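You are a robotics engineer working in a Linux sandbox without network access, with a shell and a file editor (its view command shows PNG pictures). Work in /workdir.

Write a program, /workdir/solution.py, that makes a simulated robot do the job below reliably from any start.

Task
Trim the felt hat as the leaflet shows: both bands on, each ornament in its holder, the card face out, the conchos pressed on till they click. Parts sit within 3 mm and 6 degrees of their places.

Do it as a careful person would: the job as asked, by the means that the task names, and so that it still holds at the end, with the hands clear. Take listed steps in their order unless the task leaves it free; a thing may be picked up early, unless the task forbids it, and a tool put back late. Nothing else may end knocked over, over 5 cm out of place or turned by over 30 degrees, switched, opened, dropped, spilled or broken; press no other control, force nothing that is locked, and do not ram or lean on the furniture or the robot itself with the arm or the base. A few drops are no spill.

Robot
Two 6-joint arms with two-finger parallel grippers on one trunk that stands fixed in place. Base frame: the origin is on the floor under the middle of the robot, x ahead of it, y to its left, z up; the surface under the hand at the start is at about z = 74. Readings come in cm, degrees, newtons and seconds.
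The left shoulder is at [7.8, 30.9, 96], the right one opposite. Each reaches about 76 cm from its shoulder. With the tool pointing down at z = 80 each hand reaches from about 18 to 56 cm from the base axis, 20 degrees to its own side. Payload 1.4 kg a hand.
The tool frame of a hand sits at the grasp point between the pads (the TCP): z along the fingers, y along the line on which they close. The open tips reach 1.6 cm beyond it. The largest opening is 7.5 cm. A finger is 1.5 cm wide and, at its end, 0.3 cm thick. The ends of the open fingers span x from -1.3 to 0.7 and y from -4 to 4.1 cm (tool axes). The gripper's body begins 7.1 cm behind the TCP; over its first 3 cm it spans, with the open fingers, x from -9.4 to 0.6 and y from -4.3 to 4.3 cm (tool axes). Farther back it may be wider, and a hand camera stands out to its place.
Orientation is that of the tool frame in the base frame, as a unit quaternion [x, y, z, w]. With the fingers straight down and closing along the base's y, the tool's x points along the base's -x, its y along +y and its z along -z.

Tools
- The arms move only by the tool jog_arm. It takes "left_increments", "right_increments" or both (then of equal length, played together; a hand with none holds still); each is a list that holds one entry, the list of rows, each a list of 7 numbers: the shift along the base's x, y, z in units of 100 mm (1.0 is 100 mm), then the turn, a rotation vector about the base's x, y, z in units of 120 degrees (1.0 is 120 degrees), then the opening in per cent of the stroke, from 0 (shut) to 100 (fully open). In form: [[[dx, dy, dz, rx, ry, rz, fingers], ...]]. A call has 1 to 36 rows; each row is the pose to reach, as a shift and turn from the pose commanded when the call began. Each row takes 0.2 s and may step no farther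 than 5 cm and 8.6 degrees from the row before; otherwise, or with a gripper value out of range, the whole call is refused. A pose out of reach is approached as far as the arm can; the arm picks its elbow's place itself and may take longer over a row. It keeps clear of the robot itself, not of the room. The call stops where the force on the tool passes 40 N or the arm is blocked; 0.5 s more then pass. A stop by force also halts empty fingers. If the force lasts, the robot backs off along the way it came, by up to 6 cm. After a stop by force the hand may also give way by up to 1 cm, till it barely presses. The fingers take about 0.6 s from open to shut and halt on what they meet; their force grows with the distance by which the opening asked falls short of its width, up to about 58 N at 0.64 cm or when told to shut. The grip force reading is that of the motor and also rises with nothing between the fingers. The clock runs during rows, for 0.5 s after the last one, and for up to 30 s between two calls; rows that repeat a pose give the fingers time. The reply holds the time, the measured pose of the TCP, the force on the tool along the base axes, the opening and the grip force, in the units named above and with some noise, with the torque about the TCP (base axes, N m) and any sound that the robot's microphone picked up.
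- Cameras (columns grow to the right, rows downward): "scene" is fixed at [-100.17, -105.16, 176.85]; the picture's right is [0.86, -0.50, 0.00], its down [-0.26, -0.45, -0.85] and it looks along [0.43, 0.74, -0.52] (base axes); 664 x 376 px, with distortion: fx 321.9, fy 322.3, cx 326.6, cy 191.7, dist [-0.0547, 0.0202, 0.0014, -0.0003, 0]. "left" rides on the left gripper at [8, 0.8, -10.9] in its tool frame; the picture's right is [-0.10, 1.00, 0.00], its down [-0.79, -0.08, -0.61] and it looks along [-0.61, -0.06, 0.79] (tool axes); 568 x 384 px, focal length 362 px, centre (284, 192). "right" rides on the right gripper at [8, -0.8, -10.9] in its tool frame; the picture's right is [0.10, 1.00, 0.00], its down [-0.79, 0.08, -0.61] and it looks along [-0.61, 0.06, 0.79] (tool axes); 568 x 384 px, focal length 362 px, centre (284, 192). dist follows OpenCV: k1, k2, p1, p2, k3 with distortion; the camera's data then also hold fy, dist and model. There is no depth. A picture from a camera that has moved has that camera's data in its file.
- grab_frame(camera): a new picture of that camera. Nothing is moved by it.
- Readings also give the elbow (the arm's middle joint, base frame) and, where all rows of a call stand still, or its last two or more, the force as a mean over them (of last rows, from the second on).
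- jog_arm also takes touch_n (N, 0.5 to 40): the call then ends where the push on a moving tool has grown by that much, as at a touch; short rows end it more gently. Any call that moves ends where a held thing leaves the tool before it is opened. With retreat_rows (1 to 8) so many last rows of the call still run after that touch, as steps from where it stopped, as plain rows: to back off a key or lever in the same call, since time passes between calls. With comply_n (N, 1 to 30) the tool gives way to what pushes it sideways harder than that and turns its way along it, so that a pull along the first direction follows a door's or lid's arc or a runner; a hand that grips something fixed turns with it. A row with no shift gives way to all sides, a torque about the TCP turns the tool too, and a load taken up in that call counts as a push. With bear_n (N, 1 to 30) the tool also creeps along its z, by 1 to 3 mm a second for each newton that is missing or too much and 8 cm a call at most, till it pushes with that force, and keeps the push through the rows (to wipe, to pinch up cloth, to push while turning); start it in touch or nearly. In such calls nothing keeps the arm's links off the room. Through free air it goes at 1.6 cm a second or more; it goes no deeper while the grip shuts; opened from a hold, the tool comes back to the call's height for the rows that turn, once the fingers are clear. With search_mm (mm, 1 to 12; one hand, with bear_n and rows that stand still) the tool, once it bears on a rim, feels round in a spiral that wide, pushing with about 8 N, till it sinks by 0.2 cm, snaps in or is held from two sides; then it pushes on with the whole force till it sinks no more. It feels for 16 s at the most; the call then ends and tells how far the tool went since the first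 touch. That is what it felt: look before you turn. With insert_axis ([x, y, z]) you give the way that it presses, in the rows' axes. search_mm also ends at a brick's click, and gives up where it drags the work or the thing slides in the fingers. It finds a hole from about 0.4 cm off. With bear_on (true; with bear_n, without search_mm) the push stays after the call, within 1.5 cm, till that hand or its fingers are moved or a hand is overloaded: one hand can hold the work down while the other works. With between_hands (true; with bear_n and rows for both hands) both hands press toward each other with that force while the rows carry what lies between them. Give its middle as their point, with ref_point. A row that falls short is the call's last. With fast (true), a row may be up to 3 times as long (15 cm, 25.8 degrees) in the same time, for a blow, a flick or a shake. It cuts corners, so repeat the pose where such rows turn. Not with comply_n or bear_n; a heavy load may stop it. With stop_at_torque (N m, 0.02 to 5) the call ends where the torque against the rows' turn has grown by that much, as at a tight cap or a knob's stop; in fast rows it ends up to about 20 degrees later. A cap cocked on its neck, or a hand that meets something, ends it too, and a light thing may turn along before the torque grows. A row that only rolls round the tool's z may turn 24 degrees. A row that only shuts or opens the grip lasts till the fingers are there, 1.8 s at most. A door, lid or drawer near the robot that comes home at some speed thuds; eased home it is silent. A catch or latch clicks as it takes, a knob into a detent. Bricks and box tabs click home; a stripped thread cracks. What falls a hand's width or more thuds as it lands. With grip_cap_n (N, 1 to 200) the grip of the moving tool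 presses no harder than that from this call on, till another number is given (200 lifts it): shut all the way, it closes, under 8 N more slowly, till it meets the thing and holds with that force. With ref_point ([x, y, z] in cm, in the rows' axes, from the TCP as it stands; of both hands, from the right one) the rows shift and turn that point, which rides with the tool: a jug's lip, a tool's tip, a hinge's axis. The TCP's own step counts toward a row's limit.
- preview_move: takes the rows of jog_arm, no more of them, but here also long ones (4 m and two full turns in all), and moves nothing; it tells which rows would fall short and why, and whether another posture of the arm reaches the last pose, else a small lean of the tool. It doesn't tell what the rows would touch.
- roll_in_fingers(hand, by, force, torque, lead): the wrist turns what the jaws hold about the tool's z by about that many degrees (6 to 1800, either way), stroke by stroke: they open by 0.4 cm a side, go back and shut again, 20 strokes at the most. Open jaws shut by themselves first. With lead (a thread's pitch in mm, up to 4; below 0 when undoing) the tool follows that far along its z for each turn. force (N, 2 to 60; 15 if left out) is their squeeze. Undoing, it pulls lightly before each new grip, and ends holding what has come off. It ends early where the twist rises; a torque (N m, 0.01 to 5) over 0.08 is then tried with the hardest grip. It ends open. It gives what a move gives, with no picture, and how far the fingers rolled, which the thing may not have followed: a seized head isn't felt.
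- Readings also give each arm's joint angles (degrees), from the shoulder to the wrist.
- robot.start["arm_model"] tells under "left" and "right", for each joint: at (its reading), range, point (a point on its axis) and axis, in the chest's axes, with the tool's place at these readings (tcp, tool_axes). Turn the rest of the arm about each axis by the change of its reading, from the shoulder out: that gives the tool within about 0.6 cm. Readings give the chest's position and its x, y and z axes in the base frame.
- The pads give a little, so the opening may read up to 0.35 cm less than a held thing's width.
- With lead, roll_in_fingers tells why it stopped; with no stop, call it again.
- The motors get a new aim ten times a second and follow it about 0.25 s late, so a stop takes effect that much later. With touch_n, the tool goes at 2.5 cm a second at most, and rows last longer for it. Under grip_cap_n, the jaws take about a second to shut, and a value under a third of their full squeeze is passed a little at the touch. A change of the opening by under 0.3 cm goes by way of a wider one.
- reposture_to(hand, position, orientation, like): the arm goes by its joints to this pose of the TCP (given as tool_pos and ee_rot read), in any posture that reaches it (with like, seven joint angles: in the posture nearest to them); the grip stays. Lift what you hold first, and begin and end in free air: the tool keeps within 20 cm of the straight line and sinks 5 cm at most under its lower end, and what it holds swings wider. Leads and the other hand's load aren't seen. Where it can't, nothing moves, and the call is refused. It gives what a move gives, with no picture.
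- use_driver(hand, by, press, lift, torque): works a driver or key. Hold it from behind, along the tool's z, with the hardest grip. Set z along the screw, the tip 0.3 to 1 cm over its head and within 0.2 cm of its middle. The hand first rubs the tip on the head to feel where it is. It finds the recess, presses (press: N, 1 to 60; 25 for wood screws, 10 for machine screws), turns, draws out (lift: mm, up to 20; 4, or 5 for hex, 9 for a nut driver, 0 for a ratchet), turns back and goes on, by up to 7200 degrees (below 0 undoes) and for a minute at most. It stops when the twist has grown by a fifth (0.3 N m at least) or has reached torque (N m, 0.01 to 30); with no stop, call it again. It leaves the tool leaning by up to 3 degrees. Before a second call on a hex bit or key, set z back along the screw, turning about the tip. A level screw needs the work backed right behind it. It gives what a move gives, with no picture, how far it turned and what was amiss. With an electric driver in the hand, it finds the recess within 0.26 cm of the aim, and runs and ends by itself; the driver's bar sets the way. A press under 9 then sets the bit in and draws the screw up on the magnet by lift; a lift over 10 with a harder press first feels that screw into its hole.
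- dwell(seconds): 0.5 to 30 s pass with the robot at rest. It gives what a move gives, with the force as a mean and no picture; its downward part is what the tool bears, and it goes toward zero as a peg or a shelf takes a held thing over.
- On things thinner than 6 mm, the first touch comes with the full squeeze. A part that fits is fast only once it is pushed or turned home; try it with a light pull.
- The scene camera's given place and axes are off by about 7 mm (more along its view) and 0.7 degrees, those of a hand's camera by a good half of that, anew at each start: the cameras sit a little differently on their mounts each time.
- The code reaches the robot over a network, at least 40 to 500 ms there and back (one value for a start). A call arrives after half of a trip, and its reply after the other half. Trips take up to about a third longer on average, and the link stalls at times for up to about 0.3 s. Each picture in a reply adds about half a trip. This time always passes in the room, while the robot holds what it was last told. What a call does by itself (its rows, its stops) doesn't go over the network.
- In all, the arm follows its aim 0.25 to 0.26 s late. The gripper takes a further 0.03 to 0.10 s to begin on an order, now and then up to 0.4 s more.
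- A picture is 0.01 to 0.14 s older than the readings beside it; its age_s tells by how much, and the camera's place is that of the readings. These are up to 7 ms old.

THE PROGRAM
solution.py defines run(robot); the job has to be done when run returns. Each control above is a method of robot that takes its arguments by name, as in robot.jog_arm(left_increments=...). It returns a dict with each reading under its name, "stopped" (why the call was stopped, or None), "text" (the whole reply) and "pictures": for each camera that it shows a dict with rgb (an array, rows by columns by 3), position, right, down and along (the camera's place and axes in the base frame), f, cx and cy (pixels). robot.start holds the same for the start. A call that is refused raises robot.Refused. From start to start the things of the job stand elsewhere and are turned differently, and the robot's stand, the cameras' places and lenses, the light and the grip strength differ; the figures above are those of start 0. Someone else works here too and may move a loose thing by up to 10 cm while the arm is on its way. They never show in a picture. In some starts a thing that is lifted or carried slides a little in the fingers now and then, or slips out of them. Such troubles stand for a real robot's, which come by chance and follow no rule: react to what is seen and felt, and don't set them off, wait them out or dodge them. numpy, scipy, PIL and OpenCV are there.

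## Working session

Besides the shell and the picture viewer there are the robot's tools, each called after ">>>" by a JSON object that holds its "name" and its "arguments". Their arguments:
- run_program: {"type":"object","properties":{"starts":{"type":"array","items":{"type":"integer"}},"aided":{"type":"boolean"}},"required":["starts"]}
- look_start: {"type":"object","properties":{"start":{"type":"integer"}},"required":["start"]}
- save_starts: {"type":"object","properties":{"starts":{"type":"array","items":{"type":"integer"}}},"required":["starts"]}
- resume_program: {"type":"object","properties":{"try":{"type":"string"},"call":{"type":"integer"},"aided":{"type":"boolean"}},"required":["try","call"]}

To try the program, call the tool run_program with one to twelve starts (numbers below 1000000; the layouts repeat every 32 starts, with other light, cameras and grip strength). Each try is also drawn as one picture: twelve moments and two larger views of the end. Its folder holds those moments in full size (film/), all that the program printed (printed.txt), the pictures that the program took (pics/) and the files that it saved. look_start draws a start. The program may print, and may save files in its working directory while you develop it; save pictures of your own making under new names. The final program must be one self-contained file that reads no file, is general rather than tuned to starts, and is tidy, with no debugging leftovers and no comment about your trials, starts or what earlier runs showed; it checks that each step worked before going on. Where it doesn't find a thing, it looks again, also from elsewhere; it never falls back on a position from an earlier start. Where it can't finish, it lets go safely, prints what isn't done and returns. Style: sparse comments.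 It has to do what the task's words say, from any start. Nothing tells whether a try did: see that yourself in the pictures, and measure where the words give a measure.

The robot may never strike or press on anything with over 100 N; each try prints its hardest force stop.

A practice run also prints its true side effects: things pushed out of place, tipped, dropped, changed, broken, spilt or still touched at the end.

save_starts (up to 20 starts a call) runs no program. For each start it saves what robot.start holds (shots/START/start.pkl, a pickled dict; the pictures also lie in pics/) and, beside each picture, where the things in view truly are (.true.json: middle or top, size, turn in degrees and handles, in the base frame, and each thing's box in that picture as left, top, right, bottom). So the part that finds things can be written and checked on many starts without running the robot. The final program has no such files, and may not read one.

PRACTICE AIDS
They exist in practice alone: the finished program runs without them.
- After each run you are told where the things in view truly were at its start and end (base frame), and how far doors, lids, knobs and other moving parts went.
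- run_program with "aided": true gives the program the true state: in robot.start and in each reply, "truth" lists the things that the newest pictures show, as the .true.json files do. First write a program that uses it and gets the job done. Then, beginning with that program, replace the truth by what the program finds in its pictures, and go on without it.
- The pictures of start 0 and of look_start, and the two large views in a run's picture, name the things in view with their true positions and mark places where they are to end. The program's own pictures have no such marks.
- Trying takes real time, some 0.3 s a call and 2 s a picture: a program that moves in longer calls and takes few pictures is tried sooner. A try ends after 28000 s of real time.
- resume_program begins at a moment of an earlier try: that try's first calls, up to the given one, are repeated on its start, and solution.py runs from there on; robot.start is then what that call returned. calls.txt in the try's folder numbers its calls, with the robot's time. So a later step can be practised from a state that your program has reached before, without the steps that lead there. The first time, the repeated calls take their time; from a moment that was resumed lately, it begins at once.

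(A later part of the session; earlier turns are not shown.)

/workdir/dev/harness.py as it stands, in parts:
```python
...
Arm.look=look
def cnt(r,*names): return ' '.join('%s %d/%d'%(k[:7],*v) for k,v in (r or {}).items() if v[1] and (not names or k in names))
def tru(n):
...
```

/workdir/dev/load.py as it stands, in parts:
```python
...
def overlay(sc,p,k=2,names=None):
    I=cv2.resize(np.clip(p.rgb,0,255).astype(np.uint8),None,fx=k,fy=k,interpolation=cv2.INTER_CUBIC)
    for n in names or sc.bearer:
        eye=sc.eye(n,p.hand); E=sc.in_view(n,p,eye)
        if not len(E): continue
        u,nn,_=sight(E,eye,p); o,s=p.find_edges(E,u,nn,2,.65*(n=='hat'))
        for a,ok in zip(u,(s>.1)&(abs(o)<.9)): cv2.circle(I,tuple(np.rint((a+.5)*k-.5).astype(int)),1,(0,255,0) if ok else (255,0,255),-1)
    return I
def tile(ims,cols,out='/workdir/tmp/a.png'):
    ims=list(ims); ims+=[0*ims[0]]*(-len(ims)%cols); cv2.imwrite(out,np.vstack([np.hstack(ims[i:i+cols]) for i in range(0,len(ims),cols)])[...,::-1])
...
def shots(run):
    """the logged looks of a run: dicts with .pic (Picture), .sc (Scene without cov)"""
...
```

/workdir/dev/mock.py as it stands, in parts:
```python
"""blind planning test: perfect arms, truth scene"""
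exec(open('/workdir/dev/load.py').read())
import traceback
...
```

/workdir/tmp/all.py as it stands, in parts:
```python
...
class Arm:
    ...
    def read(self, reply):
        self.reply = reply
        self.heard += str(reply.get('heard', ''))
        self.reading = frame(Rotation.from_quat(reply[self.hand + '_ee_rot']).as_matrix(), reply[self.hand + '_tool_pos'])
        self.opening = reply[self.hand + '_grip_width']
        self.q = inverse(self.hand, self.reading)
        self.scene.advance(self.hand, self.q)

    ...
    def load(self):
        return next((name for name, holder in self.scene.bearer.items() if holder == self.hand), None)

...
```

>>> {"name": "run_program", "arguments": {"starts": [32,53,38,49,44,2,3,30,46,57,52,41], "aided": true}}

```text
start 32: the program ran to its end; ended at 2387 s after 1060 calls; force stops 0; side effects: none; picture: runs/028_start32/film.png
truly, at the start (base frame, cm): western felt hat middle [38.7, -17.4, 79.6], turned 90.0 degrees; leather hat band middle [33.8, 12.6, 76.2], turned -90.0 degrees; turquoise bead hat band middle [33.7, -48.8, 76.0], turned -88.0 degrees; barred pheasant feather middle [49.1, 15.8, 82.6], turned -90.0 degrees; teal feather middle [49.4, 4.2, 82.0], turned -90.0 degrees; dried button flower middle [49.2, 10.0, 80.3], turned -90.0 degrees; star hat pick middle [50.5, -56.6, 78.7], turned -87.0 degrees; heart hat pick middle [50.0, -45.0, 78.5], turned -88.0 degrees; daisy hat pick middle [50.3, -50.8, 78.6], turned -87.0 degrees; small playing card middle [49.5, -39.4, 77.8], turned -88.0 degrees; silver concho middle [26.5, 27.3, 74.5], turned -142.0 degrees; hat pick board middle [38.2, -48.6, 75.5], turned -88.0 degrees; feather board middle [37.5, 13.0, 75.9],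 turned -90.0 degrees
truly, at the end (base frame, cm): western felt hat middle [43.0, -17.9, 79.6], turned -81.0 degrees; leather hat band middle [42.6, -18.0, 75.9], turned -81.0 degrees; turquoise bead hat band middle [43.1, -17.9, 77.7], turned -83.0 degrees; barred pheasant feather middle [38.9, -8.4, 82.6], turned -100.0 degrees; teal feather middle [36.4, -9.9, 81.9], turned -94.0 degrees; red feather middle [34.5, -9.1, 75.1], turned -47.0 degrees; dried button flower middle [33.5, -16.1, 80.3], turned -85.0 degrees; star hat pick middle [36.5, -25.1, 78.7], turned -73.0 degrees; heart hat pick middle [39.3, -27.5, 78.5], turned -68.0 degrees; daisy hat pick middle [42.7, -28.5, 78.6], turned -58.0 degrees; small playing card middle [33.9, -19.9, 77.8], turned -81.0 degrees; silver concho middle [49.4, -30.0, 75.1], turned 140.0 degrees; silver concho middle [40.6, -31.3, 75.1], turned -174.0 degrees; silver concho middle [45.1, -31.6, 75.1], turned 130.0 degrees; hat pick board middle [38.2, -48.7, 75.5], turned -87.0 degrees; feather board middle [37.5, 13.0, 75.9], turned -90.0 degrees
163 629 FAILED hat the hat does not turn
297 1065 FAILED hat the hat does not turn
624 1639 FAILED concho 3 the fingers missed the concho 3
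678 1738 FAILED concho 3 the hat is not where it was
941 2159 FAILED red the red is not seated
942 2166 FAILED red the red is lost
Not done: red. the red is lost

start 53: the program ran to its end; ended at 503 s after 132 calls; force stops 0; side effects: none; picture: runs/028_start53/film.png
truly, at the start (base frame, cm): western felt hat middle [45.4, -8.4, 79.6], turned 178.0 degrees; leather hat band middle [37.2, 22.0, 76.2], turned -90.0 degrees; turquoise bead hat band middle [38.4, -38.3, 76.0], turned -93.0 degrees; barred pheasant feather middle [52.6, 25.2, 82.6], turned -90.0 degrees; teal feather middle [52.9, 13.6, 82.0], turned -90.0 degrees; red feather middle [52.6, 31.0, 81.4], turned -90.0 degrees; dried button flower middle [52.7, 19.4, 80.3], turned -90.0 degrees; heart hat pick middle [55.0, -36.3, 78.5], turned -93.0 degrees; daisy hat pick middle [54.6, -42.0, 78.6], turned -93.0 degrees; silver concho middle [52.1, 39.4, 74.5], turned -144.0 degrees; silver concho middle [68.1, 24.3, 74.5], turned 58.0 degrees; silver concho middle [61.6, 19.5, 74.5], turned 163.0 degrees; hat pick board middle [42.9, -38.6, 75.5], turned -93.0 degrees; feather board middle [41.0, 22.4, 75.9], turned -90.0 degrees
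truly, at the end (base frame, cm): western felt hat middle [38.9, -8.2, 79.6], turned -103.0 degrees; leather hat band middle [37.2, 22.0, 76.2], turned -90.0 degrees; turquoise bead hat band middle [38.4, -38.3, 76.0], turned -93.0 degrees; barred pheasant feather middle [52.6, 25.2, 82.6], turned -90.0 degrees; teal feather middle [52.9, 13.6, 82.0], turned -90.0 degrees; red feather middle [52.6, 31.0, 81.4], turned -90.0 degrees; dried button flower middle [52.7, 19.4, 80.3], turned -90.0 degrees; star hat pick middle [54.3, -47.8, 78.7], turned -93.0 degrees; heart hat pick middle [55.0, -36.3, 78.5], turned -93.0 degrees; daisy hat pick middle [54.6, -42.0, 78.6], turned -93.0 degrees; small playing card middle [55.2, -30.6, 77.8], turned -93.0 degrees; silver concho middle [52.1, 39.4, 74.5], turned -144.0 degrees; hat pick board middle [42.9, -38.6, 75.5], turned -93.0 degrees; feather board middle [41.0, 22.4, 75.9], turned -90.0 degrees
62 258 FAILED hat the studs are not to be found
69 282 FAILED hat the studs are not to be found
76 305 FAILED hat the studs are not to be found
129 493 FAILED hat the studs are not to be found
Not done: leather band. 
Not done: bead band. 
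Not done: card. 
Not done: concho 1. 
Not done: concho 2. 
Not done: concho 3. 
Not done: star. 
Not done: heart. 
Not done: daisy. 
Not done: flower. 
Not done: red. 
Not done: teal. 
Not done: pheasant.

start 38: the program ran to its end; ended at 830 s after 561 calls; force stops 0; side effects: trim concho2 is still touched; picture: runs/028_start38/film.png
truly, at the start (base frame, cm): western felt hat middle [37.5, -14.0, 79.6], turned -90.0 degrees; leather hat band middle [26.0, 30.2, 76.2], turned 94.0 degrees; turquoise bead hat band middle [26.6, -44.4, 76.0], turned -92.0 degrees; barred pheasant feather middle [43.5, 19.9, 82.6], turned -91.0 degrees; teal feather middle [43.6, 8.3, 82.0], turned -91.0 degrees; red feather middle [43.7, 25.7, 81.4], turned -91.0 degrees; dried button flower middle [43.5, 14.2, 80.3], turned -91.0 degrees; heart hat pick middle [43.1, -41.9, 78.5], turned -92.0 degrees; small playing card middle [43.0, -36.2, 77.8], turned -92.0 degrees; silver concho middle [61.4, 24.3, 74.5], turned -119.0 degrees; silver concho middle [40.2, 6.7, 75.3], turned -31.0 degrees; hat pick board middle [31.0, -44.6, 75.5], turned -92.0 degrees; hat trimming leaflet middle [65.6, -12.4, 87.3], turned -92.0 degrees; feather board middle [31.8, 17.3, 75.9], turned -91.0 degrees
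truly, at the end (base frame, cm): western felt hat middle [38.1, -13.8, 79.6], turned -89.0 degrees; leather hat band middle [37.7, -13.9, 75.9], turned -90.0 degrees; turquoise bead hat band middle [38.1, -13.9, 77.7], turned -87.0 degrees; barred pheasant feather middle [43.5, 19.9, 82.6], turned -91.0 degrees; teal feather middle [43.6, 8.3, 82.0], turned -91.0 degrees; red feather middle [43.6, 25.7, 81.4], turned -91.0 degrees; dried button flower middle [43.4, 14.2, 80.3], turned -91.0 degrees; star hat pick middle [42.8, -53.4, 78.7], turned -92.0 degrees; heart hat pick middle [43.1, -41.9, 78.5], turned -92.0 degrees; daisy hat pick middle [42.9, -47.6, 78.6], turned -92.0 degrees; small playing card middle [28.5, -14.5, 77.8], turned -90.0 degrees; silver concho middle [27.0, -42.5, 100.1], turned -49.0 degrees; hat pick board middle [31.1, -44.6, 75.5], turned -92.0 degrees; feather board middle [31.8, 17.3, 75.9], turned -91.0 degrees
286 533 FAILED concho 1 a concho does not click on
389 634 FAILED concho 1 a concho does not click on
495 737 FAILED concho 1 a concho does not click on
554 797 FAILED concho 1 the hat is not where it was
Not done: concho 1. the hat is not where it was
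Not done: concho 2. 
Not done: concho 3. 
Not done: star. 
Not done: heart. 
Not done: daisy. 
Not done: flower. 
Not done: red. 
Not done: teal. 
Not done: pheasant.

start 49: the program ran to its end; ended at 1200 s after 688 calls; force stops 0; side effects: none; picture: runs/028_start49/film.png
truly, at the start (base frame, cm): western felt hat middle [42.5, -4.0, 79.6], turned -90.0 degrees; leather hat band middle [33.8, 26.9, 76.2], turned -173.0 degrees; turquoise bead hat band middle [32.8, -36.5, 76.0], turned -87.0 degrees; barred pheasant feather middle [48.4, 31.5, 82.6], turned -87.0 degrees; teal feather middle [49.3, 20.0, 82.0], turned -87.0 degrees; red feather middle [48.1, 37.3, 81.4], turned -87.0 degrees; star hat pick middle [49.7, -44.0, 78.7], turned -86.0 degrees; heart hat pick middle [49.1, -32.4, 78.5], turned -86.0 degrees; daisy hat pick middle [49.4, -38.2, 78.6], turned -86.0 degrees; small playing card middle [48.5, -26.8, 77.8], turned -87.0 degrees; silver concho middle [40.3, 41.6, 74.9], turned 180.0 degrees; silver concho middle [58.5, 27.9, 74.5], turned -179.0 degrees; feather board middle [36.9, 28.1, 75.9], turned -87.0 degrees; hat pick board middle [37.3, -36.2, 75.5], turned -87.0 degrees; hat trimming leaflet middle [70.0, -4.9, 87.3], turned -91.0 degrees
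truly, at the end (base frame, cm): western felt hat middle [42.6, -4.4, 79.6], turned -90.0 degrees; leather hat band middle [42.0, -4.5, 75.9], turned -92.0 degrees; turquoise bead hat band middle [42.7, -4.3, 77.7], turned -90.0 degrees; barred pheasant feather middle [40.4, 6.0, 82.6], turned -109.0 degrees; teal feather middle [37.2, 4.1, 81.9], turned -104.0 degrees; red feather middle [35.0, 2.0, 81.4], turned -100.0 degrees; dried button flower middle [33.5, -1.0, 80.3], turned -95.0 degrees; star hat pick middle [34.3, -9.9, 77.4], turned -90.0 degrees; heart hat pick middle [37.0, -13.1, 78.5], turned -79.0 degrees; daisy hat pick middle [40.0, -14.9, 78.6], turned -73.0 degrees; small playing card middle [33.0, -4.9, 77.8], turned -91.0 degrees; silver concho middle [38.2, -17.3, 75.1], turned 33.0 degrees; silver concho middle [47.1, -17.3, 75.1], turned 36.0 degrees; silver concho middle [42.7, -18.2, 75.1], turned -29.0 degrees; hat pick board middle [37.3, -36.2, 75.5], turned -86.0 degrees; feather board middle [36.9, 28.0, 75.9], turned -87.0 degrees
438 799 FAILED star the star is not seated
439 806 FAILED star the star is lost
Not done: star. the star is lost

start 44: the program ran to its end; ended at 1267 s after 696 calls; force stops 0; side effects: none; picture: runs/028_start44/film.png
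truly, at the start (base frame, cm): western felt hat middle [48.0, -8.6, 79.6], turned -87.0 degrees; leather hat band middle [37.1, 25.5, 76.2], turned -98.0 degrees; turquoise bead hat band middle [37.7, -39.6, 76.0], turned -91.0 degrees; barred pheasant feather middle [52.7, 26.4, 82.6], turned -98.0 degrees; teal feather middle [51.4, 14.9, 82.0], turned -98.0 degrees; red feather middle [53.6, 32.2, 81.4], turned -98.0 degrees; star hat pick middle [54.0, -48.4, 78.7], turned -91.0 degrees; heart hat pick middle [54.2, -36.8, 78.5], turned -91.0 degrees; daisy hat pick middle [54.1, -42.6, 78.6], turned -91.0 degrees; small playing card middle [54.1, -31.1, 77.8], turned -91.0 degrees; silver concho middle [52.4, 37.1, 75.0], turned 145.0 degrees; hat pick board middle [42.2, -39.7, 75.5], turned -91.0 degrees; feather board middle [40.8, 25.3, 75.9], turned -98.0 degrees
truly, at the end (base frame, cm): western felt hat middle [48.4, -9.0, 79.6], turned -86.0 degrees; leather hat band middle [47.8, -9.0, 75.9], turned -87.0 degrees; turquoise bead hat band middle [48.3, -8.9, 77.7], turned -84.0 degrees; barred pheasant feather middle [44.5, 1.5, 82.6], turned -104.0 degrees; teal feather middle [42.6, -0.1, 81.9], turned -100.0 degrees; red feather middle [40.6, -2.7, 81.4], turned -95.0 degrees; dried button flower middle [39.4, -6.2, 80.3], turned -93.0 degrees; star hat pick middle [40.9, -15.7, 78.7], turned -79.0 degrees; heart hat pick middle [43.5, -18.1, 78.5], turned -74.0 degrees; daisy hat pick middle [46.6, -19.5, 78.6], turned -69.0 degrees; small playing card middle [38.7, -10.2, 77.8], turned -87.0 degrees; silver concho middle [44.8, -22.1, 75.1], turned -22.0 degrees; hat pick board middle [42.4, -39.7, 75.5], turned -91.0 degrees; feather board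 middle [40.8, 25.3, 75.9], turned -98.0 degrees
31 161 FAILED leather band the leather band is not where it was
653 1188 FAILED teal the teal is not seated
654 1195 FAILED teal the teal is lost
Not done: teal. the teal is lost

start 2: the program ran to its end; ended at 1341 s after 681 calls; force stops 0; side effects: none; picture: runs/028_start2/film.png
truly, at the start (base frame, cm): western felt hat middle [42.5, -9.0, 79.6], turned -90.0 degrees; leather hat band middle [33.8, 21.5, 76.2], turned -92.0 degrees; turquoise bead hat band middle [31.8, -40.7, 76.0], turned -94.0 degrees; barred pheasant feather middle [49.3, 24.2, 82.6], turned -92.0 degrees; teal feather middle [49.2, 12.6, 82.0], turned -92.0 degrees; red feather middle [49.5, 30.0, 81.4], turned -92.0 degrees; dried button flower middle [49.1, 18.4, 80.3], turned -92.0 degrees; star hat pick middle [47.7, -50.2, 78.7], turned -93.0 degrees; heart hat pick middle [48.5, -38.7, 78.5], turned -94.0 degrees; daisy hat pick middle [48.1, -44.4, 78.6], turned -93.0 degrees; small playing card middle [48.5, -33.0, 77.8], turned -94.0 degrees; silver concho middle [41.4, 43.2, 74.5], turned 119.0 degrees; silver concho middle [46.2, 26.2, 75.3], turned -156.0 degrees; silver concho middle [50.6, 43.9, 74.5], turned -151.0 degrees; hat pick board middle [36.3, -41.0, 75.5], turned -94.0 degrees; feather board middle [37.5, 21.8, 75.9], turned -92.0 degrees
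truly, at the end (base frame, cm): western felt hat middle [42.7, -8.4, 79.6], turned -90.0 degrees; leather hat band middle [42.2, -8.6, 75.9], turned -87.0 degrees; turquoise bead hat band middle [42.7, -8.5, 77.7], turned -89.0 degrees; barred pheasant feather middle [39.6, 1.3, 82.6], turned -105.0 degrees; teal feather middle [36.7, -0.2, 82.0], turned -100.0 degrees; red feather middle [35.0, -2.6, 81.4], turned -95.0 degrees; dried button flower middle [33.8, -5.6, 80.3], turned -92.0 degrees; star hat pick middle [35.3, -14.9, 78.7], turned -80.0 degrees; heart hat pick middle [37.6, -17.5, 78.5], turned -75.0 degrees; daisy hat pick middle [41.0, -19.1, 78.6], turned -69.0 degrees; small playing card middle [33.3, -9.5, 77.8], turned -87.0 degrees; silver concho middle [38.2, -21.3, 75.1], turned 20.0 degrees; silver concho middle [47.1, -21.3, 75.1], turned -3.0 degrees; silver concho middle [42.7, -22.2, 75.0], turned -111.0 degrees; hat pick board middle [36.4, -41.0, 75.5], turned -94.0 degrees; feather board middle [37.5, 21.8, 75.9], turned -92.0 degrees
312 667 FAILED concho 3 the concho 3 is not where it was
318 687 FAILED concho 3 a concho is not where it was

start 3: the program ran to its end; ended at 1137 s after 647 calls; force stops 0; side effects: none; picture: runs/028_start3/film.png
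truly, at the start (base frame, cm): western felt hat middle [36.2, -14.2, 79.6], turned -90.0 degrees; leather hat band middle [27.2, 17.4, 76.2], turned -95.0 degrees; turquoise bead hat band middle [27.5, -47.3, 76.0], turned -81.0 degrees; barred pheasant feather middle [42.8, 19.3, 82.6], turned -95.0 degrees; teal feather middle [42.1, 7.7, 82.0], turned -95.0 degrees; red feather middle [43.3, 25.1, 81.4], turned -95.0 degrees; dried button flower middle [42.4, 13.5, 80.3], turned -95.0 degrees; heart hat pick middle [43.3, -41.7, 78.5], turned -81.0 degrees; daisy hat pick middle [44.2, -47.4, 78.6], turned -81.0 degrees; small playing card middle [42.1, -36.2, 77.8], turned -81.0 degrees; silver concho middle [53.3, 19.1, 74.5], turned 161.0 degrees; silver concho middle [49.7, 8.8, 74.5], turned 60.0 degrees; hat pick board middle [32.0, -46.6, 75.5], turned -81.0 degrees; hat trimming leaflet middle [64.5, -13.6, 87.3], turned -87.0 degrees; feather board middle [31.0, 17.5, 75.9], turned -95.0 degrees
truly, at the end (base frame, cm): western felt hat middle [36.2, -13.9, 79.6], turned -90.0 degrees; leather hat band middle [35.6, -14.0, 75.9], turned -87.0 degrees; turquoise bead hat band middle [36.2, -14.0, 77.7], turned -90.0 degrees; barred pheasant feather middle [33.1, -3.6, 82.6], turned -106.0 degrees; teal feather middle [30.3, -5.7, 81.9], turned -101.0 degrees; red feather middle [28.4, -7.6, 81.4], turned -96.0 degrees; dried button flower middle [26.8, -11.1, 80.3], turned -93.0 degrees; star hat pick middle [28.6, -20.2, 78.7], turned -79.0 degrees; heart hat pick middle [31.2, -23.0, 78.5], turned -75.0 degrees; daisy hat pick middle [34.4, -24.6, 78.6], turned -69.0 degrees; small playing card middle [26.6, -14.8, 77.8], turned -89.0 degrees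; silver concho middle [40.7, -26.8, 75.1], turned -90.0 degrees; silver concho middle [31.8, -26.8, 75.1], turned -96.0 degrees; silver concho middle [36.2, -27.7, 75.1], turned 128.0 degrees; hat pick board middle [32.0, -46.6, 75.5], turned -81.0 degrees; feather board middle [31.0, 17.5, 75.9], turned -95.0 degrees

start 30: the program ran to its end; ended at 316 s after 76 calls; force stops 0; side effects: trim band is still touched; picture: runs/028_start30/film.png
truly, at the start (base frame, cm): western felt hat middle [44.1, -9.6, 79.6], turned -87.0 degrees; leather hat band middle [33.8, 22.6, 76.2], turned -90.0 degrees; turquoise bead hat band middle [30.5, -41.7, 76.0], turned -88.0 degrees; barred pheasant feather middle [49.1, 25.8, 82.6], turned -90.0 degrees; teal feather middle [49.4, 14.2, 82.0], turned -90.0 degrees; red feather middle [49.2, 31.6, 81.4], turned -90.0 degrees; dried button flower middle [49.2, 20.0, 80.3], turned -90.0 degrees; star hat pick middle [47.3, -49.5, 78.7], turned -87.0 degrees; heart hat pick middle [46.8, -37.9, 78.5], turned -88.0 degrees; daisy hat pick middle [47.1, -43.7, 78.6], turned -87.0 degrees; small playing card middle [46.3, -32.3, 77.8], turned -88.0 degrees; silver concho middle [45.1, 39.9, 74.5], turned 19.0 degrees; silver concho middle [38.0, 43.1, 74.5], turned 177.0 degrees; hat pick board middle [35.0, -41.5, 75.5], turned -88.0 degrees; feather board middle [37.5, 23.0, 75.9], turned -90.0 degrees
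truly, at the end (base frame, cm): western felt hat middle [44.1, -9.6, 79.6], turned -87.0 degrees; leather hat band middle [26.4, -34.8, 99.8], turned -146.0 degrees; turquoise bead hat band middle [30.5, -41.7, 76.0], turned -88.0 degrees; barred pheasant feather middle [49.1, 25.8, 82.6], turned -90.0 degrees; teal feather middle [49.4, 14.2, 82.0], turned -90.0 degrees; red feather middle [49.2, 31.6, 81.4], turned -90.0 degrees; dried button flower middle [49.2, 20.0, 80.3], turned -90.0 degrees; star hat pick middle [47.3, -49.5, 78.7], turned -87.0 degrees; heart hat pick middle [46.8, -37.9, 78.5], turned -88.0 degrees; daisy hat pick middle [47.1, -43.7, 78.6], turned -87.0 degrees; small playing card middle [46.3, -32.3, 77.8], turned -88.0 degrees; hat pick board middle [35.0, -41.5, 75.5], turned -88.0 degrees; feather board middle [37.5, 23.0, 75.9], turned -90.0 degrees
48 192 FAILED leather band the hat is not where it was
55 221 FAILED leather band the hat is not where it was
62 253 FAILED leather band the hat is not where it was
69 284 FAILED leather band the hat is not where it was
Not done: leather band. the hat is not where it was
Not done: bead band. 
Not done: card. 
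Not done: concho 1. 
Not done: concho 2. 
Not done: concho 3. 
Not done: star. 
Not done: heart. 
Not done: daisy. 
Not done: flower. 
Not done: red. 
Not done: teal. 
Not done: pheasant.

start 46: the program ran to its end; ended at 261 s after 55 calls; force stops 0; side effects: none; picture: runs/028_start46/film.png
truly, at the start (base frame, cm): western felt hat middle [35.6, -9.5, 79.6], turned -91.0 degrees; leather hat band middle [28.3, 22.9, 76.2], turned -86.0 degrees; turquoise bead hat band middle [28.6, -41.2, 76.0], turned -86.0 degrees; barred pheasant feather middle [43.3, 27.2, 82.6], turned -86.0 degrees; teal feather middle [44.5, 15.7, 82.0], turned -86.0 degrees; red feather middle [42.9, 33.0, 81.4], turned -86.0 degrees; dried button flower middle [43.8, 21.5, 80.3], turned -86.0 degrees; star hat pick middle [45.5, -48.6, 78.7], turned -86.0 degrees; heart hat pick middle [44.8, -37.1, 78.5], turned -86.0 degrees; daisy hat pick middle [45.2, -42.8, 78.6], turned -86.0 degrees; small playing card middle [44.2, -31.4, 77.8], turned -86.0 degrees; silver concho middle [46.7, 33.7, 75.1], turned -65.0 degrees; silver concho middle [41.4, 12.3, 75.3], turned 98.0 degrees; silver concho middle [47.7, 27.0, 74.9], turned 66.0 degrees; feather board middle [31.9, 23.6, 75.9], turned -86.0 degrees; hat pick board middle [33.0, -40.9, 75.5], turned -86.0 degrees
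truly, at the end (base frame, cm): western felt hat middle [38.7, -5.5, 79.6], turned -91.0 degrees; leather hat band middle [28.3, 22.9, 76.2], turned -86.0 degrees; turquoise bead hat band middle [28.6, -41.2, 76.0], turned -86.0 degrees; barred pheasant feather middle [43.3, 27.2, 82.6], turned -86.0 degrees; teal feather middle [44.5, 15.7, 82.0], turned -86.0 degrees; red feather middle [42.9, 33.0, 81.4], turned -86.0 degrees; star hat pick middle [45.5, -48.6, 78.7], turned -86.0 degrees; heart hat pick middle [44.8, -37.1, 78.5], turned -86.0 degrees; daisy hat pick middle [45.2, -42.8, 78.6], turned -86.0 degrees; small playing card middle [44.2, -31.4, 77.8], turned -86.0 degrees; hat pick board middle [33.0, -40.9, 75.5], turned -86.0 degrees; feather board middle [31.9, 23.6, 75.9], turned -86.0 degrees
31 167 FAILED hat the studs are not to be found
38 195 FAILED hat the studs are not to be found
45 222 FAILED hat the studs are not to be found
52 250 FAILED hat the studs are not to be found
Not done: leather band. 
Not done: bead band. 
Not done: card. 
Not done: concho 1. 
Not done: concho 2. 
Not done: concho 3. 
Not done: star. 
Not done: heart. 
Not done: daisy. 
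Not done: flower. 
Not done: red. 
Not done: teal. 
Not done: pheasant.

start 57: the program ran to its end; ended at 1229 s after 667 calls; force stops 0; side effects: trim pick2 is still touched; picture: runs/028_start57/film.png
truly, at the start (base frame, cm): western felt hat middle [47.6, -13.1, 79.6], turned -90.0 degrees; leather hat band middle [37.8, 20.3, 76.2], turned -91.0 degrees; turquoise bead hat band middle [38.3, -45.2, 76.0], turned -94.0 degrees; barred pheasant feather middle [53.2, 23.3, 82.6], turned -91.0 degrees; teal feather middle [53.3, 11.7, 82.0], turned -91.0 degrees; dried button flower middle [53.2, 17.5, 80.3], turned -91.0 degrees; heart hat pick middle [54.9, -43.3, 78.5], turned -94.0 degrees; daisy hat pick middle [54.5, -49.1, 78.6], turned -94.0 degrees; small playing card middle [55.1, -37.7, 77.8], turned -94.0 degrees; silver concho middle [29.0, -6.6, 74.5], turned -119.0 degrees; hat pick board middle [42.8, -45.5, 75.5], turned -94.0 degrees; feather board middle [41.5, 20.6, 75.9], turned -91.0 degrees
truly, at the end (base frame, cm): western felt hat middle [48.2, -13.1, 79.6], turned -89.0 degrees; leather hat band middle [47.6, -13.2, 75.9], turned -89.0 degrees; turquoise bead hat band middle [48.1, -13.0, 77.7], turned -89.0 degrees; barred pheasant feather middle [53.2, 23.3, 82.6], turned -91.0 degrees; teal feather middle [53.3, 11.7, 82.0], turned -91.0 degrees; dried button flower middle [53.2, 17.5, 80.3], turned -91.0 degrees; star hat pick middle [40.1, -19.4, 78.7], turned -84.0 degrees; heart hat pick middle [42.9, -22.1, 78.5], turned -74.0 degrees; daisy hat pick middle [24.6, -43.0, 98.6], turned 2.0 degrees; small playing card middle [38.4, -13.4, 77.7], turned -103.0 degrees; silver concho middle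 [70.3, 14.9, 74.5], turned -162.0 degrees; silver concho middle [52.8, -25.9, 75.1], turned 132.0 degrees; silver concho middle [48.4, -26.9, 75.1], turned -162.0 degrees; hat pick board middle [42.8, -45.5, 75.5], turned -94.0 degrees; feather board middle [41.5, 20.6, 75.9], turned -91.0 degrees
183 423 FAILED card the card is not seated
184 428 FAILED card the card is lost
207 496 FAILED concho 1 a concho is out of reach
212 513 FAILED concho 1 a concho is out of reach
217 530 FAILED concho 1 a concho is out of reach
222 547 FAILED concho 1 a concho is out of reach
235 575 FAILED concho 2 the concho 2 is not where it was
243 591 FAILED concho 2 a concho is not where it was
540 1073 FAILED daisy the daisy sticks in its holder
604 1146 FAILED daisy the daisy sticks in its holder
634 1182 FAILED daisy the daisy sticks in its holder
664 1218 FAILED daisy the daisy sticks in its holder
Not done: card. the card is lost
Not done: concho 1. a concho is out of reach
Not done: daisy. the daisy sticks in its holder
Not done: flower. 
Not done: red. 
Not done: teal. 
Not done: pheasant.

start 52: the program ran to its end; ended at 290 s after 84 calls; force stops 0; side effects: none; picture: runs/028_start52/film.png
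truly, at the start (base frame, cm): western felt hat middle [43.2, -21.2, 79.6], turned -4.0 degrees; leather hat band middle [38.8, 12.6, 76.2], turned -90.0 degrees; turquoise bead hat band middle [38.0, -51.0, 76.0], turned -90.0 degrees; barred pheasant feather middle [54.1, 15.8, 82.6], turned -90.0 degrees; teal feather middle [54.4, 4.2, 82.0], turned -90.0 degrees; red feather middle [54.2, 21.6, 81.4], turned -90.0 degrees; dried button flower middle [54.2, 10.0, 80.3], turned -90.0 degrees; star hat pick middle [54.4, -59.5, 78.7], turned -90.0 degrees; heart hat pick middle [54.5, -48.0, 78.5], turned -90.0 degrees; daisy hat pick middle [54.5, -53.7, 78.6], turned -90.0 degrees; small playing card middle [54.2, -42.3, 77.8], turned -90.0 degrees; silver concho middle [35.7, 26.8, 74.5], turned -116.0 degrees; silver concho middle [62.4, -1.4, 74.5], turned -73.0 degrees; hat pick board middle [42.5, -51.0, 75.5], turned -90.0 degrees; feather board middle [42.5, 13.0, 75.9], turned -90.0 degrees
truly, at the end (base frame, cm): western felt hat middle [43.2, -21.2, 79.6], turned -4.0 degrees; leather hat band middle [38.8, 12.6, 76.2], turned -90.0 degrees; turquoise bead hat band middle [38.0, -51.0, 76.0], turned -90.0 degrees; barred pheasant feather middle [54.1, 15.8, 82.6], turned -90.0 degrees; teal feather middle [54.4, 4.2, 82.0], turned -90.0 degrees; red feather middle [54.2, 21.6, 81.4], turned -90.0 degrees; dried button flower middle [54.2, 10.0, 80.3], turned -90.0 degrees; heart hat pick middle [54.5, -48.0, 78.5], turned -90.0 degrees; daisy hat pick middle [54.5, -53.7, 78.6], turned -90.0 degrees; small playing card middle [54.2, -42.3, 77.8], turned -90.0 degrees; silver concho middle [62.4, -1.4, 74.5], turned -73.0 degrees; silver concho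 middle [50.4, -2.5, 74.5], turned -4.0 degrees; hat pick board middle [42.5, -51.0, 75.5], turned -90.0 degrees
34 158 FAILED hat the hat is not where it was
48 194 FAILED hat the hat is not where it was
62 228 FAILED hat the hat is not where it was
76 264 FAILED hat the hat is not where it was
Not done: leather band. 
Not done: bead band. 
Not done: card. 
Not done: concho 1. 
Not done: concho 2. 
Not done: concho 3. 
Not done: star. 
Not done: heart. 
Not done: daisy. 
Not done: flower. 
Not done: red. 
Not done: teal. 
Not done: pheasant.

start 41: the program ran to its end; ended at 1121 s after 670 calls; force stops 0; side effects: none; picture: runs/028_start41/film.png
truly, at the start (base frame, cm): western felt hat middle [39.3, -9.6, 79.6], turned -88.0 degrees; leather hat band middle [27.0, 24.2, 76.2], turned -83.0 degrees; turquoise bead hat band middle [27.9, -40.7, 76.0], turned -90.0 degrees; barred pheasant feather middle [44.2, 24.0, 82.6], turned -91.0 degrees; teal feather middle [44.3, 12.4, 82.0], turned -91.0 degrees; red feather middle [44.3, 29.8, 81.4], turned -91.0 degrees; dried button flower middle [44.2, 18.2, 80.3], turned -91.0 degrees; star hat pick middle [44.4, -49.1, 78.7], turned -89.0 degrees; heart hat pick middle [44.3, -37.5, 78.5], turned -89.0 degrees; daisy hat pick middle [44.3, -43.3, 78.6], turned -89.0 degrees; small playing card middle [44.0, -31.9, 77.8], turned -90.0 degrees; silver concho middle [44.7, 41.7, 74.5], turned -13.0 degrees; hat pick board middle [32.4, -40.7, 75.5], turned -90.0 degrees; feather board middle [32.5, 21.3, 75.9], turned -91.0 degrees
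truly, at the end (base frame, cm): western felt hat middle [39.1, -9.2, 79.6], turned -88.0 degrees; leather hat band middle [38.5, -9.2, 75.9], turned -86.0 degrees; turquoise bead hat band middle [39.1, -9.2, 77.7], turned -88.0 degrees; barred pheasant feather middle [35.7, 0.7, 82.6], turned -105.0 degrees; teal feather middle [33.1, -1.0, 81.9], turned -100.0 degrees; red feather middle [31.3, -3.3, 81.4], turned -96.0 degrees; dried button flower middle [29.6, -6.4, 80.3], turned -91.0 degrees; star hat pick middle [31.7, -15.7, 78.7], turned -80.0 degrees; heart hat pick middle [34.2, -18.2, 78.5], turned -74.0 degrees; daisy hat pick middle [37.4, -19.7, 78.6], turned -68.0 degrees; small playing card middle [29.5, -10.2, 77.8], turned -88.0 degrees; silver concho middle [39.6, -23.0, 75.1], turned -79.0 degrees; silver concho middle [35.1, -22.2, 75.1], turned -81.0 degrees; hat pick board middle [32.4, -40.7, 75.5], turned -90.0 degrees; feather board middle [32.5, 21.3, 75.9], turned -91.0 degrees
332 630 FAILED concho 3 a concho is out of reach
335 633 FAILED concho 3 a concho is out of reach
338 637 FAILED concho 3 a concho is out of reach
341 640 FAILED concho 3 a concho is out of reach
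660 1098 FAILED concho 3 a concho is out of reach
662 1104 FAILED concho 3 a concho is out of reach
665 1108 FAILED concho 3 a concho is out of reach
668 1112 FAILED concho 3 a concho is out of reach
Not done: concho 3. a concho is out of reach
```

```bash
cd /workdir
grep -h CALL runs/028_*/trace.txt | cut -c1-220 | sed 's/^\[[0-9]* [0-9]*s\]//' | sed 's/[0-9.]\+/N/g' | sort | uniq -c | sort -rn | head; echo; for s in 46 52 30; do echo == $s; grep -v "^\[[0-9 s]*\] spot" runs/028_start$s/trace.txt | cut -c1-200 | sed -n '5,19p'; done
```

```text
== 46
[26 120s] found hat [36.4  -9.33 74.  ] -90.53 | ((35.60 -9.50 79.60) -91.00 0 (74.00 85.20))
[26 120s] leaflet ([68.64 -9.19 74.  ] -94.24)
[26 120s] DONE survey
[28 154s] studs [0.   0.01 0.02] pick bo 28/28 hat 0/90
[31 167s] studs [-0.01  0.01 -0.  ] feather 19/19 leather 27/37 hat 0/89
[31 167s] FAILED hat the studs are not to be found | ((38.70 -5.50 79.60) -91.00 0 (74.00 85.20))
[35 182s] studs [ 0.   -0.    0.01] pick bo 28/28 hat 0/94
[38 195s] studs [-0.01 -0.   -0.  ] feather 21/21 leather 26/38 hat 0/87
[38 195s] FAILED hat the studs are not to be found | ((38.70 -5.50 79.60) -91.00 0 (74.00 85.20))
[42 210s] studs [-0.01  0.01  0.01] pick bo 28/28 hat 0/94
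[45 222s] studs [-0.01 -0.    0.  ] feather 22/22 leather 26/40 hat 0/88
[45 222s] FAILED hat the studs are not to be found | ((38.70 -5.50 79.60) -91.00 0 (74.00 85.20))
[49 237s] studs [ 0.    0.01 -0.02] pick bo 28/28 hat 0/93
[52 250s] studs [-0.   -0.01  0.  ] feather 22/22 leather 25/39 hat 0/87
[52 250s] FAILED hat the studs are not to be found | ((38.70 -5.50 79.60) -91.00 0 (74.00 85.20))
== 52
[26 116s] found hat [ 43.18 -21.28  74.  ] -4.18 | ((43.20 -21.20 79.60) -4.00 0 (74.00 85.20))
[26 116s] leaflet ([ 78.51 -16.39  74.  ] -88.18)
[26 116s] DONE survey
[28 149s] studs [-0.42 -0.42 -0.27] feather 32/35 leather 52/67 hat 66/72
[34 158s] FAILED hat the hat is not where it was | ((43.20 -21.20 79.60) -4.00 0 (74.00 85.20))
[40 170s] found hat [ 43.22 -21.27  74.  ] -4.07 | ((43.20 -21.20 79.60) -4.00 0 (74.00 85.20))
[42 185s] studs [-0.5  -0.34 -0.26] feather 36/37 leather 63/76 hat 64/71
[48 194s] FAILED hat the hat is not where it was | ((43.20 -21.20 79.60) -4.00 0 (74.00 85.20))
[54 205s] found hat [ 43.25 -21.23  74.  ] -3.98 | ((43.20 -21.20 79.60) -4.00 0 (74.00 85.20))
[56 219s] studs [-0.45 -0.37 -0.25] feather 34/35 leather 66/79 hat 63/71
[62 228s] FAILED hat the hat is not where it was | ((43.20 -21.20 79.60) -4.00 0 (74.00 85.20))
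[68 240s] found hat [ 43.24 -21.18  74.  ] -4.08 | ((43.20 -21.20 79.60) -4.00 0 (74.00 85.20))
[70 255s] studs [-0.48 -0.35 -0.27] feather 36/37 leather 63/76 hat 64/71
[76 264s] FAILED hat the hat is not where it was | ((43.20 -21.20 79.60) -4.00 0 (74.00 85.20))
[82 274s] found hat [ 43.23 -21.2   74.  ] -3.97 | ((43.20 -21.20 79.60) -4.00 0 (74.00 85.20))
== 30
[25 117s] found hat [44.15 -9.57 74.  ] -87.54 | ((44.10 -9.60 79.60) -87.00 0 (74.00 85.20))
[25 117s] leaflet ([73.61 -7.98 74.  ] -87.29)
[25 117s] DONE survey
[27 151s] studs [ 0.11 -0.2  -0.32] pick bo 17/17 hat 54/84
[27 151s] DONE hat | ((44.10 -9.60 79.60) -87.00 0 (74.00 85.20))
[28 151s] plan leather band right [5.91 6.6  3.01] -28.32 32.50 (1.09 0.90) | ((33.80 22.60 76.20) -90.00 0 (74.80 77.60))
[31 161s] take leather band feather 37/54 leather 44/74 | ((33.80 22.60 76.20) -90.00 0 (74.80 77.60))
[34 165s] take leather band feather 38/54 leather 44/70 | ((33.80 22.60 76.20) -90.00 0 (74.80 77.60))
[38 171s] take leather band feather 39/53 leather 26/56 | ((33.80 22.60 76.20) -90.00 0 (74.80 77.60))
[43 179s] grip leather band 0.28 [ 0.11  0.07 -0.04 -0.38  0.49 -0.21] | ((33.90 22.80 76.20) -91.00 0 (74.80 77.60))
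[45 181s] refit leather band (0.00 32) [ 0.1  -0.2  -0.39 -1.08  0.03 -1.84] | ((33.70 22.50 79.60) -91.00 1 (78.10 81.10))
[48 192s] FAILED leather band the hat is not where it was | ((43.80 -9.20 88.40) -90.00 1 (86.70 90.00))
[53 206s] found hat [44.18 -9.17 74.  ] -87.31 | ((44.10 -9.60 79.60) -87.00 0 (74.00 85.20))
[55 221s] FAILED leather band the hat is not where it was | ((43.40 -9.10 88.30) -90.00 1 (86.60 89.90))
[60 237s] found hat [44.21 -9.25 74.  ] -87.52 | ((44.10 -9.60 79.60) -87.00 0 (74.00 85.20))
```

```bash
cd /workdir; export OMP_NUM_THREADS=1; cat > dev/ov.py <<'EOF'
exec(open('/workdir/dev/load.py').read())
# usage: [raw] cols start:n ... (run prefix from env R) -> overlays of whole pictures
R=os.environ.get('R','028'); C={}; out=[]; raw='raw' in sys.argv; k=float(os.environ.get('K',1.0))
for a in sys.argv[1:]:
    if ':' not in a: continue
    st,n=a.split(':')
    if st not in C: C[st]=shots(f'{R}_start{st}')[0]
    s=min(C[st],key=lambda s:abs(s['n']-int(n)))
    I=cv2.resize(s['data']['rgb'],None,fx=k,fy=k,interpolation=cv2.INTER_CUBIC) if raw else overlay(s['sc'],s['pic'],k)
    cv2.putText(I,'%s:%d %s'%(st,s['n'],s['hand']),(3,14),0,.55,(0,255,0),2); out.append(I)
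    print(st,s['n'],' '.join('%s %d/%d'%(k[:8],*v) for k,v in s['counts'].items() if v[1]))
tile(out,int(os.environ.get('C',3)))
EOF
python3 dev/ov.py 52:34 30:48 30:55 44:31 32:678 38:554
```

```text
52 34 hat 0/24
30 48 feather  20/22 red 0/29 pheasant 12/26 flower 0/24 teal 0/34 hat 0/18 leaflet 15/23
30 55 feather  19/23 red 0/15 pheasant 0/21 flower 0/23 teal 0/34 hat 0/18 leaflet 16/23
44 31 feather  32/56 red 35/66 pheasant 14/30 teal 24/44 leather  0/63 pick boa 29/30 bead ban 19/24 hat 56/83 leaflet 0/46
32 678 pick boa 0/12 bead ban 17/21 hat 0/43 leaflet 0/8 concho 2 30/35
38 554 leather  0/55 pick boa 38/45 bead ban 0/22 hat 0/47
```

View /workdir/tmp/a.png

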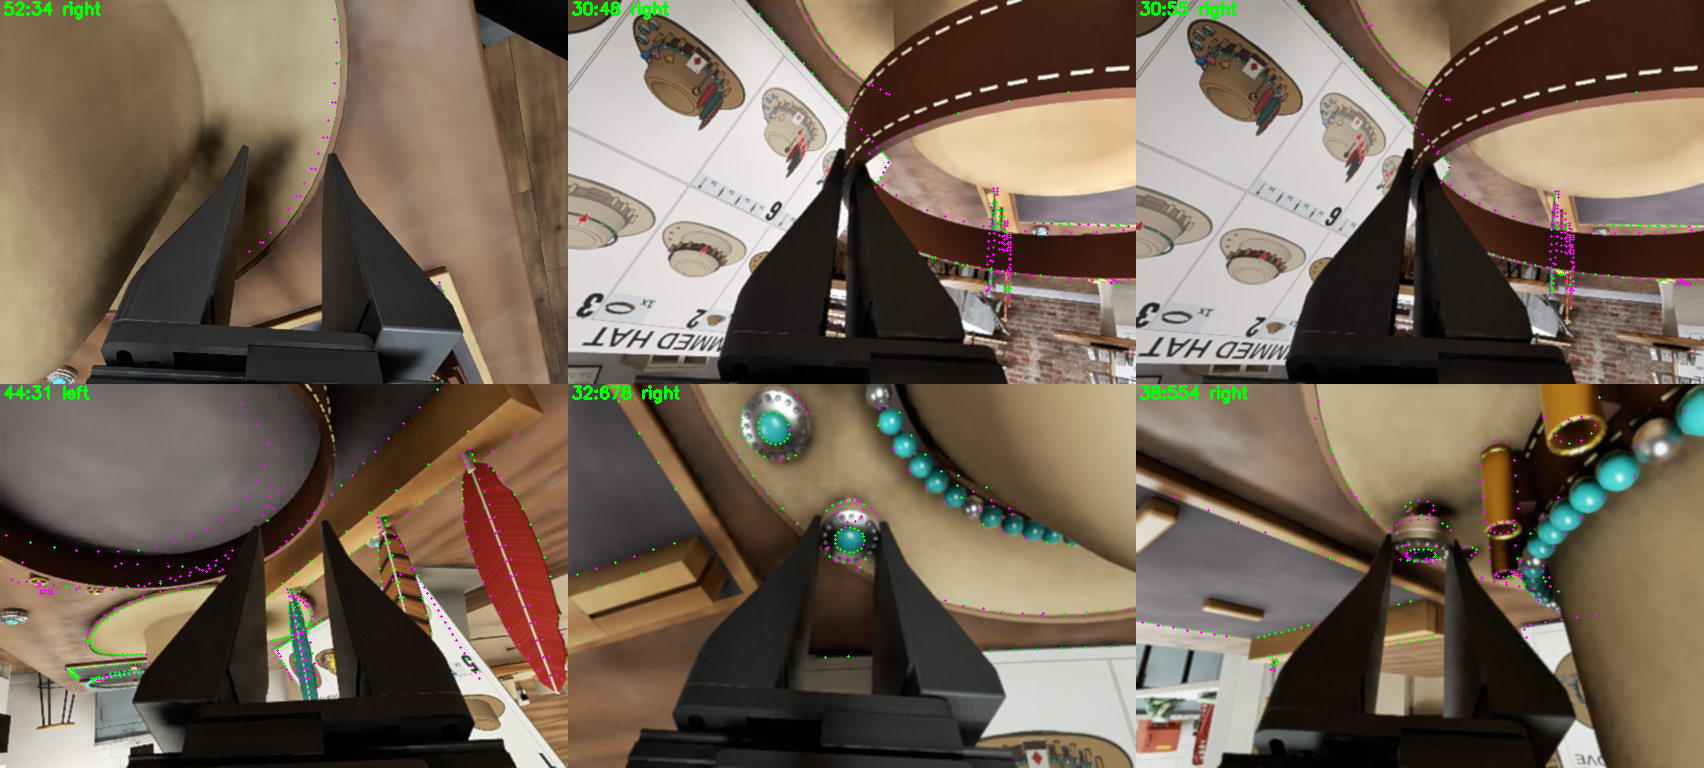

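```bash
cd /workdir; t(){ awk -v a=$2 -v b=$3 '{n=substr($1,2)+0} n>=a&&n<=b' runs/028_start$1/trace.txt | cut -c1-${4:-190}; }; echo 49; t 49 405 440; echo 32; t 32 895 942; echo 44; t 44 640 655
```

```text
49
[405 763s] look star leather 43/58 pick bo 25/26 hat 26/34 | [ 6.9  -9.25  9.5 ] 7.00 1 80.00
[405 763s] tip star [286.71 117.97] 0.71 | [ 6.9  -9.25  9.5 ] 7.00 1 80.00
[407 765s] look star leather 45/59 pick bo 19/20 hat 24/32 | [ 6.5  -8.95  8.3 ] 7.00 1 78.90
[407 765s] tip star [279.01 146.2 ] 1.18 | [ 6.5  -8.95  8.3 ] 7.00 1 78.90
[412 770s] look star leather 0/21 hat 21/28 | [ 4.9  -8.15  7.6 ] 8.00 11 78.00
[418 777s] peck star (0 0) [-0.27  0.1   2.77 -0.36  0.52  0.25] | [ 5.   -7.85  7.4 ] 8.00 12 77.80
[423 780s] look star leather 20/42 hat 22/29 | [ 5.2  -7.85  7.5 ] 7.00 11 77.90
[429 786s] peck star (0 0) [-0.03 -0.05  1.65 -1.44 -0.28  0.64] | [ 5.1  -7.85  6.2 ] 8.00 11 76.60
[430 786s] look star leather 13/27 hat 20/26 | [ 5.1  -7.85  6.2 ] 8.00 11 76.60
[430 786s] in star [ 0.   -0.07  1.62 -1.47 -0.31  0.64] | [ 5.1  -7.85  6.2 ] 8.00 11 76.60
[432 788s] release star [ 0.06 -0.35  0.11 -1.61 -0.34  0.16] | [ 5.2  -8.05  4.7 ] 7.00 11 75.10
[438 799s] check star feather 11/12 leather 136/186 pick bo 41/41 star 0/25 hat 75/96 [ 0.  0. -0.  0.  0.  0.] | [ 5.6  -8.05  2.9 ] 1.00 60 74.40
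[438 799s] FAILED star the star is not seated | [ 5.6  -8.05  2.9 ] 1.00 60 74.40
[439 806s] FAILED star the star is lost | [ 5.6  -8.05  2.9 ] 1.00 60 74.40
32
[895 2090s] grip red 0.11 [-0.    0.   -0.06 -0.55 -0.12  0.23] | [-37.61  13.58   6.9 ] -12.00 1 74.80
[898 2094s] tip red [273.94 -13.47] 0.50 | [-36.29   8.85  11.1 ] -12.00 1 79.00
[900 2101s] look red leather 31/49 pick bo 62/75 hat 15/26 | [-8.05 -8.87 11.8 ] -9.00 1 79.70
[900 2101s] tip red [273.84 -15.47] 0.50 | [-8.05 -8.87 11.8 ] -9.00 1 79.70
[902 2104s] look red leather 0/43 pick bo 57/70 hat 15/27 | [-7.76 -8.42 10.7 ] -9.00 2 78.60
[902 2104s] tip red [274.73 -18.01] 0.55 | [-7.76 -8.42 10.7 ] -9.00 2 78.60
[905 2109s] look red leather 17/34 pick bo 54/74 hat 19/25 | [-6.71 -7.7   9.7 ] -9.00 2 77.60
[909 2115s] peck red (0 0) [ 0.44  0.28  2.82  0.12 -1.11  0.07] | [-6.14 -7.41  9.3 ] -8.00 3 77.20
[914 2119s] look red leather 0/36 pick bo 54/71 hat 19/26 | [-6.69 -7.61  9.5 ] -9.00 2 77.40
[920 2129s] peck red (0 0) [ 0.27  0.08  2.24 -0.61 -0.47 -0.05] | [-6.08 -7.62  8.8 ] -9.00 2 76.70
[923 2131s] look red leather 0/36 pick bo 50/67 hat 12/25 | [-6.88 -7.57  9.5 ] -9.00 1 77.40
[929 2140s] peck red (0.15 0) [ 0.12  0.18  2.14 -1.    0.42  0.51] | [-5.94 -7.63  8.9 ] -7.00 2 76.70
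[930 2140s] look red leather 0/35 pick bo 49/71 hat 19/26 | [-5.94 -7.63  8.9 ] -7.00 2 76.70
[930 2140s] in red [ 0.21  0.19  2.25 -0.96  0.22  0.42] | [-5.94 -7.63  8.9 ] -7.00 2 76.70
[935 2148s] release red [ 0.11  0.06  0.17 -1.58  0.87 -0.05] | [-5.94 -7.63  6.7 ] -8.00 1 74.60
[941 2159s] check red feather 18/19 red 0/74 leather 105/151 pick bo 45/46 hat 55/77 [0. 0. 0. 0. 0. 0.] | [-10.17  -6.88   0.6 ] 33.00 94 74.40
[941 2159s] FAILED red the red is not seated | [-10.17  -6.88   0.6 ] 33.00 94 74.40
[942 2166s] FAILED red the red is lost | [-10.17  -6.88   0.6 ] 33.00 94 74.40
44
[644 1176s] peck teal (0 0) [ 0.05  0.07  1.89 -0.94  0.36  0.01] | [-9.07 -5.28  9.4 ] -13.00 1 76.80
[645 1176s] look teal feather 35/35 leather 22/43 hat 40/53 | [-9.07 -5.28  9.4 ] -13.00 1 76.80
[645 1176s] in teal [-0.    0.14  1.89 -0.82  0.46  0.05] | [-9.07 -5.28  9.4 ] -13.00 1 76.80
[648 1179s] release teal [ 0.    0.03  0.22 -1.45  0.59 -0.1 ] | [-8.87 -5.29  7.8 ] -13.00 2 75.10
[653 1188s] check teal feather 33/34 teal 53/76 leather 96/146 hat 37/51 [ 0.06 -0.16  0.57 -3.9  -3.15  0.36] | [-9.15 -5.08  7.4 ] -13.00 4 74.70
[653 1188s] FAILED teal the teal is not seated | [-9.15 -5.08  7.4 ] -13.00 4 74.70
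[654 1195s] FAILED teal the teal is lost | [-9.15 -5.08  7.4 ] -13.00 4 74.70
```

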